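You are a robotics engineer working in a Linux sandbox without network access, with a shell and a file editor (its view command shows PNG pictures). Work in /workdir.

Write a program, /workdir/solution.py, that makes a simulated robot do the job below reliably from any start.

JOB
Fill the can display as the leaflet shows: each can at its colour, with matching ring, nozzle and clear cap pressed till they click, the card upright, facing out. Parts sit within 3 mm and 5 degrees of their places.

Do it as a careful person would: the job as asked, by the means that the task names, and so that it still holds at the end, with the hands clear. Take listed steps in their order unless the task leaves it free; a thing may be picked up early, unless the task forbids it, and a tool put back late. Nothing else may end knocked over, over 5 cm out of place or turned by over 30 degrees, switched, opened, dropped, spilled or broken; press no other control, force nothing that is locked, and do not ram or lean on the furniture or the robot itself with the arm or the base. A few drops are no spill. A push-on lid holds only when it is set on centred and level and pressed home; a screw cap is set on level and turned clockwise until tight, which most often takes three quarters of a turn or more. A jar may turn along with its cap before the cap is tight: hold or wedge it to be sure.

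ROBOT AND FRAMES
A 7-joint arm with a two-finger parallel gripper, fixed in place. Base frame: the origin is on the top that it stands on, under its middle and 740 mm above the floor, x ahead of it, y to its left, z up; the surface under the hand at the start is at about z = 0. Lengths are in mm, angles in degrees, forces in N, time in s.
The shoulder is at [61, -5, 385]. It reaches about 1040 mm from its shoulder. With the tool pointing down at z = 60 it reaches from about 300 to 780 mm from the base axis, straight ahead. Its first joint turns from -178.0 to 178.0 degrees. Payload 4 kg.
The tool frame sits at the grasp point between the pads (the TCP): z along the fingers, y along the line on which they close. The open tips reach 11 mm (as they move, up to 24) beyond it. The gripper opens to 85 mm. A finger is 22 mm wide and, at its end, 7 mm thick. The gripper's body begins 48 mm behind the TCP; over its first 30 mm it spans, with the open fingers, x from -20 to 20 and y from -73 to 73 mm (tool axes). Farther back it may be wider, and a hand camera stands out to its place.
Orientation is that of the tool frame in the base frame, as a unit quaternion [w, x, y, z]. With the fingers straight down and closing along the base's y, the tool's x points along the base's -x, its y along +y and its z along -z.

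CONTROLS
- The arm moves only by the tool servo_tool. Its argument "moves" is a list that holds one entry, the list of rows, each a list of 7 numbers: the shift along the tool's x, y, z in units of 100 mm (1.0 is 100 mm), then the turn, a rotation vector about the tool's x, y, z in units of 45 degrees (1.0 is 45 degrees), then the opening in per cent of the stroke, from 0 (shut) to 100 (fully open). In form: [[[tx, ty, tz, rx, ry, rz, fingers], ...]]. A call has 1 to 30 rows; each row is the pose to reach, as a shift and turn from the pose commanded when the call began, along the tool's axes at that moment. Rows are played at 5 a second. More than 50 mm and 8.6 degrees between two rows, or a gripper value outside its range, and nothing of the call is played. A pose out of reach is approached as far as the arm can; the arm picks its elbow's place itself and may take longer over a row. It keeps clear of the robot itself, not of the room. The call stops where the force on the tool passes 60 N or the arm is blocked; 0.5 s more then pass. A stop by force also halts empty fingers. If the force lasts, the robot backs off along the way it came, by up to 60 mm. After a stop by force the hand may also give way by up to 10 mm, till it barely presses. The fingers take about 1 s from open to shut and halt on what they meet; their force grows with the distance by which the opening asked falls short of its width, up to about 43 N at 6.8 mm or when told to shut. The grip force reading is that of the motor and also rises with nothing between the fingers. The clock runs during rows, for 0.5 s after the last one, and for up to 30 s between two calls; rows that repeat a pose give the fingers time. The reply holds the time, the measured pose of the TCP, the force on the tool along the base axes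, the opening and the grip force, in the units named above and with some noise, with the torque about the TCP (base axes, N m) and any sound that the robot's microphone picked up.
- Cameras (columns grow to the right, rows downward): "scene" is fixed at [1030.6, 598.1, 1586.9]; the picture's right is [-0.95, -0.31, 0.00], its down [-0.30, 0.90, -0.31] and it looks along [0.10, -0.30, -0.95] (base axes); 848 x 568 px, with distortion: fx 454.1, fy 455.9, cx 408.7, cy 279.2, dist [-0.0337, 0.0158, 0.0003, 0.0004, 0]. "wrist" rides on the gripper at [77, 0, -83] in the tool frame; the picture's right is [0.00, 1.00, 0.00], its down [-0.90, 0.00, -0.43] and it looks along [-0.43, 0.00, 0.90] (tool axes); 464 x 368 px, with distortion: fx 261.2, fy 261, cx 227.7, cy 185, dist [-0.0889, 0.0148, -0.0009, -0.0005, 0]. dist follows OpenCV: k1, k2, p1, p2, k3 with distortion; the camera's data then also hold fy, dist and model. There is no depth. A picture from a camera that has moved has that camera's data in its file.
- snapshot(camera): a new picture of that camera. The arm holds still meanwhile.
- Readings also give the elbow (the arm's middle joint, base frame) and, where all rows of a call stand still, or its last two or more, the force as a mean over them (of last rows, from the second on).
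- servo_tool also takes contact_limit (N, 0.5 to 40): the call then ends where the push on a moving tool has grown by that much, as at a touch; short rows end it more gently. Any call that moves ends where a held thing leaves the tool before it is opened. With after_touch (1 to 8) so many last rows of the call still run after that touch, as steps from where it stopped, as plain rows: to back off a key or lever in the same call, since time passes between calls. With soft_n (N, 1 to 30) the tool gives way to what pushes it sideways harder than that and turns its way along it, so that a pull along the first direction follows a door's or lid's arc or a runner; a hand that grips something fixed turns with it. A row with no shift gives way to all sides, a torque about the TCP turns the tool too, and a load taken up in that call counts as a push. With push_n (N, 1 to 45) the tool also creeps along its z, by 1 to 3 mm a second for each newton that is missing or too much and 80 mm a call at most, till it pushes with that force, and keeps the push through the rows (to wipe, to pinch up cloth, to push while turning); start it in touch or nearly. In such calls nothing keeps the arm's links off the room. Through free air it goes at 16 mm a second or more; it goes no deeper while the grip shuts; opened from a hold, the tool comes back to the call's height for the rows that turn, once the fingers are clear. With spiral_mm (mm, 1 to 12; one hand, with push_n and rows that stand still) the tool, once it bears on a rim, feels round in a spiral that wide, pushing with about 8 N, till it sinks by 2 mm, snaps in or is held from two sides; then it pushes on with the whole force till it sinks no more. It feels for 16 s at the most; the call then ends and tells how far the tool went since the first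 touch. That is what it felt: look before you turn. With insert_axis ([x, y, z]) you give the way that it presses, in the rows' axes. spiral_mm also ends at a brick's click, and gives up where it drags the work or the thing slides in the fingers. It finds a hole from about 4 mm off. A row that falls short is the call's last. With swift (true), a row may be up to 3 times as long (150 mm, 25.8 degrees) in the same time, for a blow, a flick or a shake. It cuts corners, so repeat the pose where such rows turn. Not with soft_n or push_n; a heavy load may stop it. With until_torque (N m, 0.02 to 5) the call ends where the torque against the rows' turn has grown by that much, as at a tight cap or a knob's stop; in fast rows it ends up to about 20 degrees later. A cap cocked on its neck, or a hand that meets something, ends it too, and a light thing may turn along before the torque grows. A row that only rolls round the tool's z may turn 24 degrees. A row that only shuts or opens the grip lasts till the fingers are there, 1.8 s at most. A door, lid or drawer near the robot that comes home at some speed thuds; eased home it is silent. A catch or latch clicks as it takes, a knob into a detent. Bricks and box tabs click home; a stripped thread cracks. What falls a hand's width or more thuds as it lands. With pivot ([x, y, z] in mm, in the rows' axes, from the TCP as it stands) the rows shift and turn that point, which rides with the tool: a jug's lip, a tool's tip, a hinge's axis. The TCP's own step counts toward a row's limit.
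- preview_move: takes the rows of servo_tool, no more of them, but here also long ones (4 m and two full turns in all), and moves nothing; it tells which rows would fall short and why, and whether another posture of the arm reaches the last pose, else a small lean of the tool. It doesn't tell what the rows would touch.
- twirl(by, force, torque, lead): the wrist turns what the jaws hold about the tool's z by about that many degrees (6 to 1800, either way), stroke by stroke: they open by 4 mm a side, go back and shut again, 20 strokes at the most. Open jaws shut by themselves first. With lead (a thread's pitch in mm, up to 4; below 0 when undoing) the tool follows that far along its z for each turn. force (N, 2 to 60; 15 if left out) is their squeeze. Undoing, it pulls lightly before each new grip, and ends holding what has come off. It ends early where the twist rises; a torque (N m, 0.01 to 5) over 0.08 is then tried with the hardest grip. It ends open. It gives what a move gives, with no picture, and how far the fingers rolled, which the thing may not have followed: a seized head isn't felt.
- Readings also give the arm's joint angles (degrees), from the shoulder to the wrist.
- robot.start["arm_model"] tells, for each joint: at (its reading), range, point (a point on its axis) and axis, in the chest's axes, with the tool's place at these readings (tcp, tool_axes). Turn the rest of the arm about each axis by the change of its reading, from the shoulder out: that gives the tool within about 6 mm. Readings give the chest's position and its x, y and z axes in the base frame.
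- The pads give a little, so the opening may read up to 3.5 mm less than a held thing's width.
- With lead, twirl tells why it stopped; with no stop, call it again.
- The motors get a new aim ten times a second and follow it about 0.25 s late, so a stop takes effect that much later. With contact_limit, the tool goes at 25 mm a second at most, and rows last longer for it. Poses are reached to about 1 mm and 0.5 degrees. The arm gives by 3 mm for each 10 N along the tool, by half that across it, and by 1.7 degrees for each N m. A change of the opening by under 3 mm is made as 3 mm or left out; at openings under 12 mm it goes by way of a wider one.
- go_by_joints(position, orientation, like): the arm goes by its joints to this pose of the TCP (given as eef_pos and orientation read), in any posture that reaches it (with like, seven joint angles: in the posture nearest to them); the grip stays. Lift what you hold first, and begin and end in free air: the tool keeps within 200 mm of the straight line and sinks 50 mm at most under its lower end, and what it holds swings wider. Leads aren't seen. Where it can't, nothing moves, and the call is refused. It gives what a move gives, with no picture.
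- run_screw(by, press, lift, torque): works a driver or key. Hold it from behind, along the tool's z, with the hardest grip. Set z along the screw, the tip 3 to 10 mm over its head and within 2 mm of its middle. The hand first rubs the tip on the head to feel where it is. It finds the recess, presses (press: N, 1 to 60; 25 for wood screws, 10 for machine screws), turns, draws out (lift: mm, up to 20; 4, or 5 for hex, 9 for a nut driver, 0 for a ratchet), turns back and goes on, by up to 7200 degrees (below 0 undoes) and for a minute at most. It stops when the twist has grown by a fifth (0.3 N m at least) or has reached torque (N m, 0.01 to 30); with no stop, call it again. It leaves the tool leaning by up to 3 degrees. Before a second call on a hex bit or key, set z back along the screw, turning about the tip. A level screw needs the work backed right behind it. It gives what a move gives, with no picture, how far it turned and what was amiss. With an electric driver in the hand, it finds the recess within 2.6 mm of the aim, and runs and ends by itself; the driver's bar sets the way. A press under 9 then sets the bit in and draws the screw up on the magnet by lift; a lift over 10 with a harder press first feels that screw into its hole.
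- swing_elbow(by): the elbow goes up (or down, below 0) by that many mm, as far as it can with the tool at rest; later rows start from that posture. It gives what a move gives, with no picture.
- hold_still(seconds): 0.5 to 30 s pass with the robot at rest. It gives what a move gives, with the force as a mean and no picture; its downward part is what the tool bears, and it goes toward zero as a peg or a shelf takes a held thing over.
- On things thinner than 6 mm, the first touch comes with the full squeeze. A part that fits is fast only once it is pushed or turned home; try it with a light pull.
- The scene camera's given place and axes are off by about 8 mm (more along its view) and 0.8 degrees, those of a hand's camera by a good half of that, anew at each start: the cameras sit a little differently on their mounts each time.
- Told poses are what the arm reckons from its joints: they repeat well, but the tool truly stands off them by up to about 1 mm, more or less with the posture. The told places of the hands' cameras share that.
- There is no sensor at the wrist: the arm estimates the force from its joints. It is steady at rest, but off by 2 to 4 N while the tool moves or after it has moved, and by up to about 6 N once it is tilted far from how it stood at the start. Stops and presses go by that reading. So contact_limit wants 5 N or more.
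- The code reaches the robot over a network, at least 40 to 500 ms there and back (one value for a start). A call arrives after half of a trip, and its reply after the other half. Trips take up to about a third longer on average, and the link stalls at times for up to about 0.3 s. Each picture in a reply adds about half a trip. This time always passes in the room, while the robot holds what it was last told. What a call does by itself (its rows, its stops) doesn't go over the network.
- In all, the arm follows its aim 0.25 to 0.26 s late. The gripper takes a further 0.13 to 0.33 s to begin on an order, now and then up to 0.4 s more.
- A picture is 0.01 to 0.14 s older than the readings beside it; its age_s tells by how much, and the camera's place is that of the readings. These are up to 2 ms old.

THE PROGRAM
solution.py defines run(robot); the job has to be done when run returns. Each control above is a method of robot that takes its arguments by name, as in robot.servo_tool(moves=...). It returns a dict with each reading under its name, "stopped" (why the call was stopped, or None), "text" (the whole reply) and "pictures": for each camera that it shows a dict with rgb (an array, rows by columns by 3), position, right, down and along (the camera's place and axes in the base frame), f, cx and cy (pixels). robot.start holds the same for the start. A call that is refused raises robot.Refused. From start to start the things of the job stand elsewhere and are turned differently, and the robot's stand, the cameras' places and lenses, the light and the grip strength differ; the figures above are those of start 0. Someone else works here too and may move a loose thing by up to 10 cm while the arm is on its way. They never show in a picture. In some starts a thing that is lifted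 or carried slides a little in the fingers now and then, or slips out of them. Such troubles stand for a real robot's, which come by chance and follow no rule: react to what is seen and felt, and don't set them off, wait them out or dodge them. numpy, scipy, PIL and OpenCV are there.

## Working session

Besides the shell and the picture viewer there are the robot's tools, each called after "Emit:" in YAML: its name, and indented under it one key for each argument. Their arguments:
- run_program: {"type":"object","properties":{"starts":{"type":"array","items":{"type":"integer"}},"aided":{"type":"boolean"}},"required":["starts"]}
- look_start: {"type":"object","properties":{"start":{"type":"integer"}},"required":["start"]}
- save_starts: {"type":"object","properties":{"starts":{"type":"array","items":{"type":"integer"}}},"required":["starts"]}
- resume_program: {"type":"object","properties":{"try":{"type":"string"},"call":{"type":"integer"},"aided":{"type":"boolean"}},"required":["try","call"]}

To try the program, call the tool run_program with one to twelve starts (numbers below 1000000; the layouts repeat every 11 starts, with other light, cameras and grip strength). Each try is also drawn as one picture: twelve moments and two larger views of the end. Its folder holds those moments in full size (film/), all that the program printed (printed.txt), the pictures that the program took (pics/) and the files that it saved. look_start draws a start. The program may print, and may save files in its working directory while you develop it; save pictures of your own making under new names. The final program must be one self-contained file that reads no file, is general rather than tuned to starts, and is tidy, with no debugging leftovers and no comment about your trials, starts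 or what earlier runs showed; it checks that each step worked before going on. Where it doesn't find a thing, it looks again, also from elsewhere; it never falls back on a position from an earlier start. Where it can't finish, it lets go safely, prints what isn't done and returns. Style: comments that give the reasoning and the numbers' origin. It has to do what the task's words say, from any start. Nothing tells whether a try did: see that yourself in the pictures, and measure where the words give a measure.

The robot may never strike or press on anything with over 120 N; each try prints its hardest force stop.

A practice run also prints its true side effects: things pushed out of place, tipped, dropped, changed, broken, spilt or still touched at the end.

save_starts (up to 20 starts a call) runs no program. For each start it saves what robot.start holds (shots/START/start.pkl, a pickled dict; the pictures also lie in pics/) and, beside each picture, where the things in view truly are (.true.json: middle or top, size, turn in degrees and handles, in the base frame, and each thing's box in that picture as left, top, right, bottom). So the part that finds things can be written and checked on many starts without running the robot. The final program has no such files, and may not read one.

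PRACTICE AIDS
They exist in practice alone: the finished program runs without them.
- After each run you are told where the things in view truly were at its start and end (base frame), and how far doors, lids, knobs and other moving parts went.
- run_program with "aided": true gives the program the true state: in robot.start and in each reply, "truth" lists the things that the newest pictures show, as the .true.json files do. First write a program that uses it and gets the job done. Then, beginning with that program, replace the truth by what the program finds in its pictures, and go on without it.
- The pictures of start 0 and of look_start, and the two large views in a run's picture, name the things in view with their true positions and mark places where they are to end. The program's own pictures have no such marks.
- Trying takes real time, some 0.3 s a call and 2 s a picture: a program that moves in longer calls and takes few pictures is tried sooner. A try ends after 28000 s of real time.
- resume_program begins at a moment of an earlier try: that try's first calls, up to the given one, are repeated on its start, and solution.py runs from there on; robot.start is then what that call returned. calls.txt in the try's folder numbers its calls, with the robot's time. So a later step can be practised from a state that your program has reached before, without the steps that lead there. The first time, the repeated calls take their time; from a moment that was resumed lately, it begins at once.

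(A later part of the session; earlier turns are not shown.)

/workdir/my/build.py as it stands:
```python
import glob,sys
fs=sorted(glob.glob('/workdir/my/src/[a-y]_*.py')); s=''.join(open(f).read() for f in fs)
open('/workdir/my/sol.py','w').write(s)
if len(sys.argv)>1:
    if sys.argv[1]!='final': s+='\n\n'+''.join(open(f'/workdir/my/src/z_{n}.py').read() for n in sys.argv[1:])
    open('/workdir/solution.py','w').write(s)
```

```bash
cd /workdir/my && cat src/h_job.py
```

```text
# ----------------------------------------------------------------------------------- the job

HOVER = 45          # a carried part arrives this far above where it would first touch
# Where a part rests on its mate instead of going in, these offsets are tried in turn. A ring has
# the least play, 1.3 mm all round, so the offsets are that far apart.
PECKS = [(0, 0), (0, 0)] + [(r * np.cos(a), r * np.sin(a)) for r, turn in ((1.6, 0), (3, .5))
                            for a in (np.array([0, 3, 1, 4, 2, 5]) + turn) * np.pi / 3]
# Overview pictures as (bearing, the camera's distance from the base axis, its height, its pitch outwards).
SWEEP = ([(b, 450, 520, 15) for b in (3, -25, -53)] + [(b, 390, 520, -15) for b in (-63, -30, 3, 36, 69)]
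         + [(b, 450, 520, 15) for b in (80, 55, 30)])


class Job:
    def __init__(self, robot):
        self.scene = Scene()
        self.arm = Arm(robot, self.scene)
        self.planner = Planner(self.arm)
        self.holder_shows = None

    # -- looking

    def look_at(self, place, distance, count, subject=(), earlier=(), side=(0, 0, 0)):
        views = []
        for _ in range(count):
            self.arm.travel(self.planner.vantage(place, distance, [*earlier, *views], subject, side))
            views.append(self.arm.look())
        return views

    def glance(self, *how, **more):
        """Like look_at, but a place that is out of the camera's reach just gives no pictures."""
        try:
            return self.look_at(*how, **more)
        except Dropped:
            raise
        except Trouble:
            return []

    def sweep(self):
        """Pictures of the whole table. Only the room straight ahead is known to be free, so the arm
        first swings there; from then on the hand stays well inside what it has seen to be table."""
        arm, views, seen = self.arm, [], None
        arm.rise(max(400 - arm.T[2, 3], 0))
        x, y, _ = arm.T[:3, 3] - SHOULDER
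        arm.travel(arm.joints - np.degrees(np.arctan2(y, x)) * np.eye(7)[0])
        for bearing, out, height, pitch in SWEEP:
            eye = SHOULDER * X + cylindrical(out, np.radians(bearing), height)
            if seen is None or abs(bearing) < 10 or cv2.pointPolygonTest(seen, tuple(eye[:2]), True) > 125:
                axes = downward(bearing + 180, -pitch - 25.5)
                arm.travel(easiest(pose(eye - axes @ CAMERA[:3, 3], axes))[0])
                views.append(arm.look())
                seen = cv2.convexHull(self.scene.bare_table(views))
        return views

    def survey(self):
        scene, arm = self.scene, self.arm
        arm.fingers(STROKE)
        views = self.sweep()
        scene.find_table(views)
        # A guess that has stood up to further looks needs less merit.
        for enough in (1.1, .95, .8, .65):
            count, found = len(views), scene.find_leaflet(views) > enough
            if not found:
                views += self.glance(scene.leaflet.centre, 480, 2, [scene.leaflet], views, -.3 * scene.leaflet.T[:3, 1])
            for place in self.search_places(arm.T[:3, 3]):
                if sum(view.shows(place, 750) for view in views) < 2:
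                    views += self.glance(place, 480, 1, earlier=views)
            if len(views) > count:
                scene.find_table(views)
            if found:
                break
        else:
            raise Trouble('the leaflet, which stands in the way of the arm, cannot be made out')
        arm.unknown_below = 140             # the cans are the next tallest
        if not scene.find(scene.holder, views):
            views += self.search(scene.holder)
        views += self.look_at(scene.holder.centre, 290, 4, [scene.holder])
        scene.calibrate(views)
        scene.fit([scene.leaflet], views, 3 * SLIDE)
        scene.find_boards(views)
        # Most parts stand on or near the boards. Whatever else seems to be a part gets two close looks too.
        for board in scene.boards:
            views += self.look_at(board.centre, 330, 2)
        for _ in range(2):
            scene.find_parts(views)
            count = len(views)
            for part in scene.known([scene.leaflet, scene.holder]):
                close = [view for view in views if view.shows(part.centre, 450)]
                views += self.look_at(part.centre, 300, 2 - len(close), scene.parts, close)
            if len(views) == count:
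                break
        for part in scene.parts[:4] + [scene.card]:
            if part.T is None:
                self.search(part)
        scene.fixtures.append(Thing("card's stand", scene.card.T, (100, 26, 18)))
        arm.unknown_below = 0

    def search_places(self, near):
        """Places to look at, one picture's width apart over the table, the nearest first."""
        places = chart_points(0, step=220).reshape(-1, 3)
        places = places[(self.scene.inside_table(places) > 20) & (norm(places - SHOULDER * X, axis=1) < 950)]
        places = [p for p in places if min(t.distance(p[None] + Z)[0] for t in self.scene.known() + ROBOT) > 0]
        return sorted(places, key=lambda p: norm(p - near))

    def search(self, thing):
        """Look round the place where a thing was last, then ever further off, till the latest pictures
        show it. Further rounds look from other sides, and give places where it was missed another chance."""
        scene = self.scene
        near = np.array([520., 0, 0]) if thing.last_seen is None else thing.last_seen
        for side in cylindrical(.1, np.radians([0, 135, 270]), 0):
            views = []
            for place in [near] + self.search_places(near):
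                fresh = self.glance(place, 340, 2 + (place is near), side=side)
                views = views[-4:] + fresh
                if fresh and scene.find(thing, views):
                    return views
            thing.missed_at = []
        raise Halt(f'the {thing.name} is nowhere to be seen')

    def has_left(self, part, views):
        """Whether a part's place looks empty. Shade can feign that, so it is believed once for each place."""
        if any(norm(part.centre - place) < 5 for place in part.alarms) or not self.scene.gone(part, views):
            return False
        part.alarms.append(part.centre)
        return True

    def examine(self, part):
        """Measure a loose part from two sides; from two more if it shows faintly or does not stand.
        Return the pictures, and whether they bear it out."""
        scene, views, needed = self.scene, [], part.evident

        def look_twice(within):
            places = part.centre + np.outer([-1, 0, 1], part.T[:3, 0]) * (part.size[0] - part.width) / 3
            for side in (.4, -.4):
                views.extend(self.glance(places, 165 + part.height / 2, 1, [part], views, side * part.telling))
            if not views:
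                return 0
            scene.locate(part, views, part.centre, within, part.T)
            return scene.presence(part, views)[0]

        present = look_twice(8 + part.height / 10)
        if present > needed / 2 and (present < needed or part.toppled and part.round):
            look_twice(8)
            needed *= .75 if part.round else 1          # the card never shows faintly
        scene.right_way_up(part, views)
        present = scene.presence(part, views)[0] * scene.painted(part, views)
        return views, present > needed and not self.has_left(part, views)

    def inspect(self, part):
        """Make sure where a part is. Anything near it that has gone from its place is found again too,
        since it may now stand in the hand's way."""
        scene, part.missed_at = self.scene, []
        for _ in range(4):
            if part.T is None:
                self.search(part)
            part.last_seen = part.centre
            views, there = self.examine(part)
            if there:
                scene.settle(part, views)
                part.last_pose = part.T
                gone = [p for p in scene.known([part, scene.leaflet]) if not p.seated and scene.gone(p, views)]
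                for other in gone:
                    self.find_again(other, views)
                if not gone or not self.has_left(part, self.look_at(part.centre, 200, 1, [part])):
                    return views
            part.missed_at.append(part.last_seen)
            scene.find(part, views)
        raise Trouble(f'the {part.name} cannot be made out')

    def find_again(self, thing, views):
        thing.last_seen = thing.centre
        if not self.scene.find(thing, views):
            self.search(thing)

    # -- taking

    def check_place(self, part, views):
        """Take one more picture of a part that the hand is coming to, and fit it afresh."""
        views.append(self.arm.look())
        before = part.T
        self.scene.fit([part], views, [1.5, 1.5, 0, 0, 0, 1.5], doubt=[2, 2, 0, 0, 0, 2])
        if norm(part.T[:3, 3] - before[:3, 3]) > 5 or self.has_left(part, views[-1:]):
            part.T = before
            raise Trouble(f'the {part.name} is no longer where it was')

    def pick(self, part):
        """Take a part and lift it. Tell whether it may go straight to its place."""
        arm, scene = self.arm, self.scene
        arm.fingers(STROKE)
        self.inspect(part)
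        if part is scene.card:
            self.stand_card()
        _, tool, above = self.planner.take(part)
        if tool is None:
            raise Trouble(f'the hand finds no room to take the {part.name}')
        relative, may_insert = inv(part.T) @ tool, not part.needs_standing
        arm.fingers(part.width + 2 * PLAY)
        arm.travel(above)
        top, views = arm.T[2, 3], []
        try:
            self.check_place(part, views)
            arm.reach(shifted(part.T @ relative, (top - tool[2, 3]) * Z))
            if arm.feel(part.T @ relative) and arm.T[2, 3] > tool[2, 3] + 2:
                part.shunned.append(tool)
                raise Trouble(f'the fingers met something beside the {part.name}')
            self.check_place(part, views)
            arm.reach(part.T @ relative)
            arm.take(part)
        except Trouble:
            arm.rise(top - arm.T[2, 3])
            raise
        bottom = apply(arm.T @ arm.grip, part.skin())[:, 2].min()
        tops = [t.top for t in scene.known([scene.leaflet]) if t.distance(arm.T[None, :3, 3])[0] < 150]
        arm.rise(max(max(tops, default=0) + 20 - bottom, 60))
        return may_insert

    # -- a card that has fallen over

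    def stand_card(self):
        """Lying flat, the card can't be taken by its faces, and a grip from edge to edge would spoil it. So
        it is slid to a side of the holder, which the cans make heavy enough, and tipped up against that."""
        card = self.scene.card
        for _ in range(15):
            if not card.toppled:
                return
            if not card.lying:
                self.lay_card_down()
            else:
                place, way = self.planner.tipping_place()
                along, _, across = apply(inv(place), card.centre[None])[0]
                turn = (heading_of(place) - heading_of(card.T) + 180) % 360 - 180
                if abs(turn) > 8:
                    way = self.planner.turning_way(place)
                if abs(turn) > 8 and norm(way) < 16:
                    self.turn_card(np.clip(turn, -120, 120))
                elif abs(turn) > 8 or abs(along) > 12 or not 0 < across < 48:
                    self.drag_card(way)
                else:
                    self.tip_card_up(place @ pose(along * X))
            self.arm.fingers(STROKE)
            self.check_display(self.inspect(card))
        raise Trouble('the card could not be stood up')

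    def set_fingertips(self, paths, opening):
        """Feel the fingertips down at the start of the easiest of these paths. Return the hand's poses along
        it, at the height that was felt."""
        arm, paths = self.arm, paths @ pose(-fingertip(opening) * Z)
        cost, joints = self.planner.path_costs(np.hstack([shifted(paths[:, :1], 60 * Z), shifted(paths, 12 * Z)]),
                                               opening, ignore=[self.scene.card])
        if not np.isfinite(cost.min()):
            raise Trouble('the hand finds no room at the card')
        path = paths[cost.argmin()]
        arm.fingers(opening)
        arm.travel(joints[cost.argmin(), 0])
        self.check_place(self.scene.card, [])
        arm.reach(shifted(path[0], 20 * Z))
        arm.feel(shifted(path[0], -12 * Z))
        return shifted(path, (arm.T - path[0])[2, 3] * Z)

    def drag_card(self, way):
        """The pads grip its face better than the table does."""
        card, share = self.scene.card, np.linspace(0, 1, 8)
        heading, lean = grid(HEADINGS, [5, 20, 35])
        axes = downward(heading[:, None], lean[:, None] * (1 - share) + 5 * share)
        path = self.set_fingertips(pose(card.centre + np.outer(share, way), axes), 20)
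        self.arm.follow(path[1:], step=7, rest=3, push_n=TOUCH)
        self.arm.rise(60)
        card.T = shifted(card.T, way + (2 - card.centre[2]) * Z)

    def turn_card(self, by):
        """The fingers stand on either side of it without gripping, which gives it 13 degrees of slack."""
        card = self.scene.card
        headings = heading_of(card.T) + np.add.outer([0, 180], np.linspace(0, by + 13 * np.sign(by), 10))
        path = self.set_fingertips(pose(card.centre, downward(headings)), card.height + 7)
        self.arm.follow(shifted(path, 1.5 * Z), rest=3)
        self.arm.rise(60)
        card.T = pose(card.centre, about(Z, by)) @ shifted(card.T, -card.centre)

    def tip_card_up(self, place):
        """The sides of the fingertips push its lower edge against the holder, and swing its upper edge round
        that, on a circle that is tight enough to pin it with 6 N. On a 4 mm edge that would not hold for long.
        So one finger leads and lifts the edge, while the other stays down and then takes over with its flank."""
        arm, card, out = self.arm, self.scene.card, place[:3, 2]
        angle = np.radians(np.r_[0, 0, 0, 0:14:2.7, 13.5, 13.5, 18:91:4.5])
        across, up = 58.5 * np.cos(angle) + 2.5 * np.sin(angle), 65 * np.sin(angle) - 1
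        across[:2], up[0] = [((apply(card.T, card.skin()) - place[:3, 3]) @ out).max() + 9, 68], 0
        lead, drop = np.interp(np.arange(len(angle)), [8, 10], [4, -4]), np.clip(up - 1, 0, 13)
        # The fingertips are 22 mm wide and 57 mm apart, so a degree's turn parts them by a millimetre.
        tips = place[:3, 3] + np.outer(across + 2 + 11, out) + np.outer(up - drop / 2, Z)
        axes = about(Z, lead) @ about(out, drop) @ downward(heading_of(place) + np.array([[90], [-90]]))
        arm.follow(self.set_fingertips(pose(tips, axes), 50)[1:], step=8, rest=2)
        arm.follow([shifted(arm.aim, 10 * out), shifted(arm.aim, 10 * out + 40 * Z)])
        card.T = on_surface((place[:3, 3] + 2 * out) * [1, 1, 0], heading_of(place))

    def lay_card_down(self):
        """It stands on its head, so it is pushed over, away from the holder."""
        arm, card = self.arm, self.scene.card
        away = card.T[:3, 1] * np.sign(card.T[:3, 1] @ (card.centre - self.scene.holder.centre))
        tips = card.centre + (26 + fingertip(0)) * Z + np.outer([-22, 20], away)
        paths = pose(tips, downward(HEADINGS)[:, None])
        cost, joints = self.planner.path_costs(np.hstack([shifted(paths[:, :1], 60 * Z), paths]), 0, ignore=[card])
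        if not np.isfinite(cost.min()):
            raise Trouble('the hand finds no room at the card')
        arm.fingers(0)
        arm.travel(joints[cost.argmin(), 0])
        arm.follow(paths[cost.argmin()], step=10)
        arm.rise(60)
        card.last_seen, card.T = (card.centre + 40 * away) * [1, 1, 0], None

    # -- putting

    def check_grip(self, view):
        """See whether the part has slid or swung between the pads. What lies behind it can feign
        that, so the same must show again from higher up, against another background. Only coloured
        parts show well enough in the hand; for the others it is left to feel."""
        arm = self.arm
        if arm.load is self.scene.card:
            return self.check_card_grip(view)
        grip = self.seen_grip(view) if arm.load.colour else arm.grip
        if not np.allclose(grip, arm.grip):
            arm.rise(35)
            again = self.seen_grip(arm.look())
            if norm(apply(again - grip, arm.load.skin()), axis=1).mean() < 1.5 + arm.load.height / 40:
                arm.grip, view.held[0].T = again, view.tool @ again

    def check_card_grip(self, view):
        """Measure where the card is along its length, if it hangs straight under the camera."""
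        arm, held = self.arm, view.held[0]
        if abs(arm.grip[0, 2]) < .1:
            shifts = np.arange(-9, 9, .25)
            poses = held.T @ pose(np.outer(shifts, X))
            scores = view.match(held.ends, inv(view.T) @ poses, BLURS[1], view.unhidden(hand=False), True)
            held.T = poses[(scores - abs(shifts) / 2).argmax()]
            arm.grip = inv(view.tool) @ held.T

    def seen_grip(self, view):
        """A picture from one side tells a slide, a shift and a swing apart poorly, so each further freedom
        must pay for itself with a clearly better match. Of a small part it can only tell a slide."""
        held = view.held[0]
        axes = view.tool[:3, :3] @ about(Y, np.degrees(np.arctan2(*view.tool[2, [0, 2]])))      # z is up
        score = self.scene.scorer([held], [view])
        slides = shifted(held.T, np.outer(np.linspace(-1, .5, 46) * min(held.height / 2, 20), axes[:, 2]))
        poses = [held.T, slides[score(slides, .5).argmax()]]
        for swing in (0, 3) if held.height > 30 else ():
            self.scene.fit([held], [view], [2, 0, 3, 0, swing, 0], axes)
            poses.append(held.T)
            held.T = poses[0]
        scores = score(np.array(poses), 1)
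        self.report_grip(poses, scores[None], view)
        return inv(view.tool) @ poses[(scores / [1, 1.15, 1.3, 1.42][:len(poses)]).argmax()]

    def report_grip(self, *a):
        pass

    def check_display(self, views):
        """Measure the holder, and tell whether it is about where it was."""
        scene = self.scene
        before = scene.holder.T
        scene.fit(scene.display(), views, 2 * SLIDE)
        present, visible = scene.presence(scene.holder, views[-1:], scene.holder.outline)
        if visible > .1 and present < self.holder_shows:
            self.find_again(scene.holder, views[-1:])
            if abs(scene.holder.T - before).max() < 3:
                self.holder_shows = present - .1        # a false alarm
            return False
        return abs(scene.holder.T - before)[:3, 3].max() < 8 and norm(turn_between(before, scene.holder.T)) < 3

    def hand_for(self, goal):
        """The hand pose, nearest to the present one, that holds the load at a goal."""
        arm = self.arm
        if arm.load.round:
            turn = goal[:3, :3].T @ (arm.aim @ arm.grip)[:3, :3]
            goal = goal @ pose(axes=about(Z, np.degrees(np.arctan2(turn[1, 0] - turn[0, 1], turn[0, 0] + turn[1, 1]))))
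        return goal @ inv(arm.grip)

    def deliver(self, part, may_insert):
        """Bring the part in the hand home if this grip allows it, else to where it can be taken anew."""
        arm = self.arm
        for _ in range(6):
            home, tool, above = self.planner.bring(part, arm.grip, may_insert)
            goal = tool @ arm.grip
            arm.travel(above)
            view = arm.look()
            self.check_grip(view)
            if norm(turn_between(self.hand_for(goal), tool)) > 8:
                continue
            if not home:
                self.set_down(part, goal)
                may_insert = True
            else:
                in_holder = inv(self.scene.home(part)) @ goal
                if self.check_display([view]):
                    may_insert = self.insert(part, in_holder, view)
            if not arm.load:
                return
        raise Trouble(f'the {part.name} could not be brought to its place')

    def set_down(self, part, goal):
        arm = self.arm
        arm.reach(shifted(self.hand_for(goal), 22 * Z))
        arm.feel(shifted(self.hand_for(goal), -6 * Z))
        if part is self.scene.card:
            return self.regrip_card(goal[2, 3])
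        arm.release()
        arm.rise(part.top - arm.T[2, 3] + 50)

    def regrip_card(self, floor):
        """Only an upright hand fits between the caps. So the card is stood on its edge, where the
        half-open fingers keep it from falling while the hand rights itself about them."""
        arm, card = self.arm, self.scene.card
        arm.release(5)
        card.T = on_surface([*card.T[:2, 3], floor], heading_of(card.T))
        arm.reach(card.T @ inv(upright_grip(card, arm.grip)))
        arm.take(card)
        arm.rise(60)

    def insert(self, part, in_holder, first_view):
        """Feel the part into its place and leave it there. Return False if it will not go in with
        this grip; if the holder has moved, the part just stays in the hand."""
        arm, scene, views = self.arm, self.scene, [first_view]
        clicks, lift = arm.clicks, (part.entry + 12) * Z
        for peck in PECKS if part.round else PECKS[:3]:
            arm.reach(shifted(self.hand_for(scene.home(part) @ in_holder), lift))
            views.append(arm.look())
            self.check_grip(views[-1])
            if not self.check_display(views):
                arm.rise(HOVER)
                return True
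            # A touch may shift the holder, so only the next picture counts after it.
            views, home = [], scene.home(part)
            tool = shifted(self.hand_for(home @ in_holder), home[:3, :2] @ peck)
            arm.reach(shifted(tool, lift))
            if part.round or self.lead_card_in(tool):
                arm.feel(shifted(tool, -7 * Z))
            is_in = arm.T[2, 3] - tool[2, 3] < part.engaged
            fast = arm.clicks > clicks or is_in and (not part.snaps or arm.press(22))
            if fast or arm.T[2, 3] - tool[2, 3] < min(part.engaged, 5):
                self.leave(part, fast)
                return True
            arm.reach(shifted(tool, lift))
        arm.rise(HOVER)
        return False

    def lead_card_in(self, tool):
        """The slot is only 1.4 mm longer than the card, and chamfered only along its sides. So the card is
        tipped, one corner goes in well short of the slot's end and slides up to it, and the other follows."""
        arm = self.arm

        def tipped(along, lift):
            return tool @ arm.grip @ pose([along, 0, lift], about(Y, 4)) @ inv(arm.grip)

        arm.reach(tipped(-2.5, 22))
        if arm.feel(tipped(-2.5, 9.5)):
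            return False
        arm.feel(tipped(1, 9.5))
        return not arm.feel(tipped(.7, 3))

    def leave(self, part, fast):
        """Let go of a part that is in its place, and make sure that it is."""
        arm, scene, tool = self.arm, self.scene, self.arm.aim
        arm.release()
        part.T = part.last_pose = scene.home(part)
        part.sunk = max(scene.holder.height - part.seat_z, 0)
        arm.rise(max(part.top - arm.T[2, 3] + 45, 50))
        if not fast:
            self.press_home(part)
        if part is scene.card:
            self.see_card_home(tool)
        part.seated = True
        views = [arm.look()]
        self.check_display(views)
        if isinstance(part, Can) and scene.gone(part, views):
            part.seated = False
            raise Trouble(f'the {part.name} did not stay in its place')

    def see_card_home(self, tool):
        """Look at the card from in front, and measure how deep and how level it stands in its slot. There is
        no room to take it again; if it has stuck, the shut fingers come back to where they left it and push."""
        arm, scene, card, above = self.arm, self.scene, self.scene.card, self.arm.joints
        for _ in range(3):
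            views = self.look_at(card.centre, 220, 2, [card], side=-.6 * card.T[:3, 1])
            scene.fit(scene.display(), views, 2 * SLIDE)
            card.T = home = scene.home(card)
            scene.fit([card], views, [1.5, .7, 3, 1.5, 2, 0], home[:3, :3])
            scene.face_card(views)
            lean, tilt, yaw = abs(turn_between(home, card.T))
            if scene.presence(card, views)[0] < card.evident / 2:
                raise Trouble('the card did not stay in its place')
            if (card.T - home)[2, 3] < 3 and tilt < 2.5 and max(lean, yaw) < 6:
                return
            card.T = home
            arm.travel(above)
            arm.fingers(0)
            arm.reach(shifted(tool, 22 * Z))
            arm.feel(tool)
            arm.rise(60)
            arm.fingers(STROKE)
        raise Halt('the card does not stand right in its slot')

    def press_home(self, part):
        """A weak grip slides on a part before it clicks; then the fingertips press on its top instead."""
        arm = self.arm
        opening = 25 if isinstance(part, Ring) else 0       # astride the valve cup, or together
        arm.fingers(opening)
        heading = np.degrees(np.arctan2(arm.T[1, 1], arm.T[0, 1])) - 90
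        tool = pose(part.T[:3, 3] + (part.height + fingertip(opening)) * Z, downward(heading))
        clicks = arm.clicks
        arm.reach(shifted(tool, 30 * Z))
        arm.reach(shifted(tool, 12 * Z))
        there = arm.feel(shifted(tool, -7 * Z))
        clicked = arm.clicks > clicks or there and arm.press(35)
        arm.rise(50)
        arm.fingers(STROKE)
        if not (there or clicked):
            part.last_seen, part.T = part.centre * [1, 1, 0], None
            raise Trouble(f'the {part.name} fell off its can')
        if not clicked:
            if isinstance(part, Ring):          # upside down it goes on just as far, but can't click
                part.T = part.last_pose = turned_over(part.T, part)
            raise Trouble(f'the {part.name} did not click')

    # -- the whole

    def fit_part(self, part):
        # In its place the holder has a presence of 0.9 or more; pushed along its length, of up to 0.8.
        may_insert, self.holder_shows = True, .82
        for _ in range(12):         # turning a part over takes up to four
            try:
                if not self.arm.load:
                    may_insert = self.pick(part)
                self.deliver(part, may_insert)
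            except Trouble as trouble:
                print(f'{trouble}; trying again')
            if part.seated:
                return
        raise Trouble(f'the {part.name} could not be fitted')

    def fill(self):
        scene = self.scene
        self.survey()
        for kind in (Can, Ring, Nozzle, Cap, Card):
            # The nearest first, since the hand leans over them to reach the farther ones.
            parts = sorted((p for p in scene.parts if isinstance(p, kind)),
                           key=lambda p: np.inf if p.T is None else norm((p.centre - SHOULDER)[:2]))
            for part, pocket in zip(parts, COLOURS):
                if kind in (Nozzle, Cap):
                    part.pocket = pocket
                self.fit_part(part)

    def withdraw(self):
        """Put down what is still in the hand, and lift the hand clear of everything."""
        arm = self.arm
        if arm.load:
            _, tool, above = self.planner.bring(arm.load, arm.grip, False)
            arm.travel(above)
            arm.feel(shifted(tool, -7 * Z))
            arm.release()
        arm.rise(max(280 - arm.T[2, 3], 0))


def run(robot):
    job = Job(robot)
    # Whatever ends the work, the hand lets go and leaves.
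    for step, failure in ((job.fill, 'Stopped'), (job.withdraw, 'The hand may not be clear')):
        try:
            step()
        except Exception as trouble:
            print(f'{failure}: {trouble}.')
    left = [part.name for part in job.scene.parts if not part.seated]
    print('Not done: ' + ', '.join(left) + '.' if left else 'The display is filled.')
```

```bash
cd /workdir/my && python build.py debug && python -c "
import ast;ast.parse(open('/workdir/solution.py').read())" && cp -r src src_039 && wc -l /workdir/solution.py
```

```text
2382 /workdir/solution.py
```

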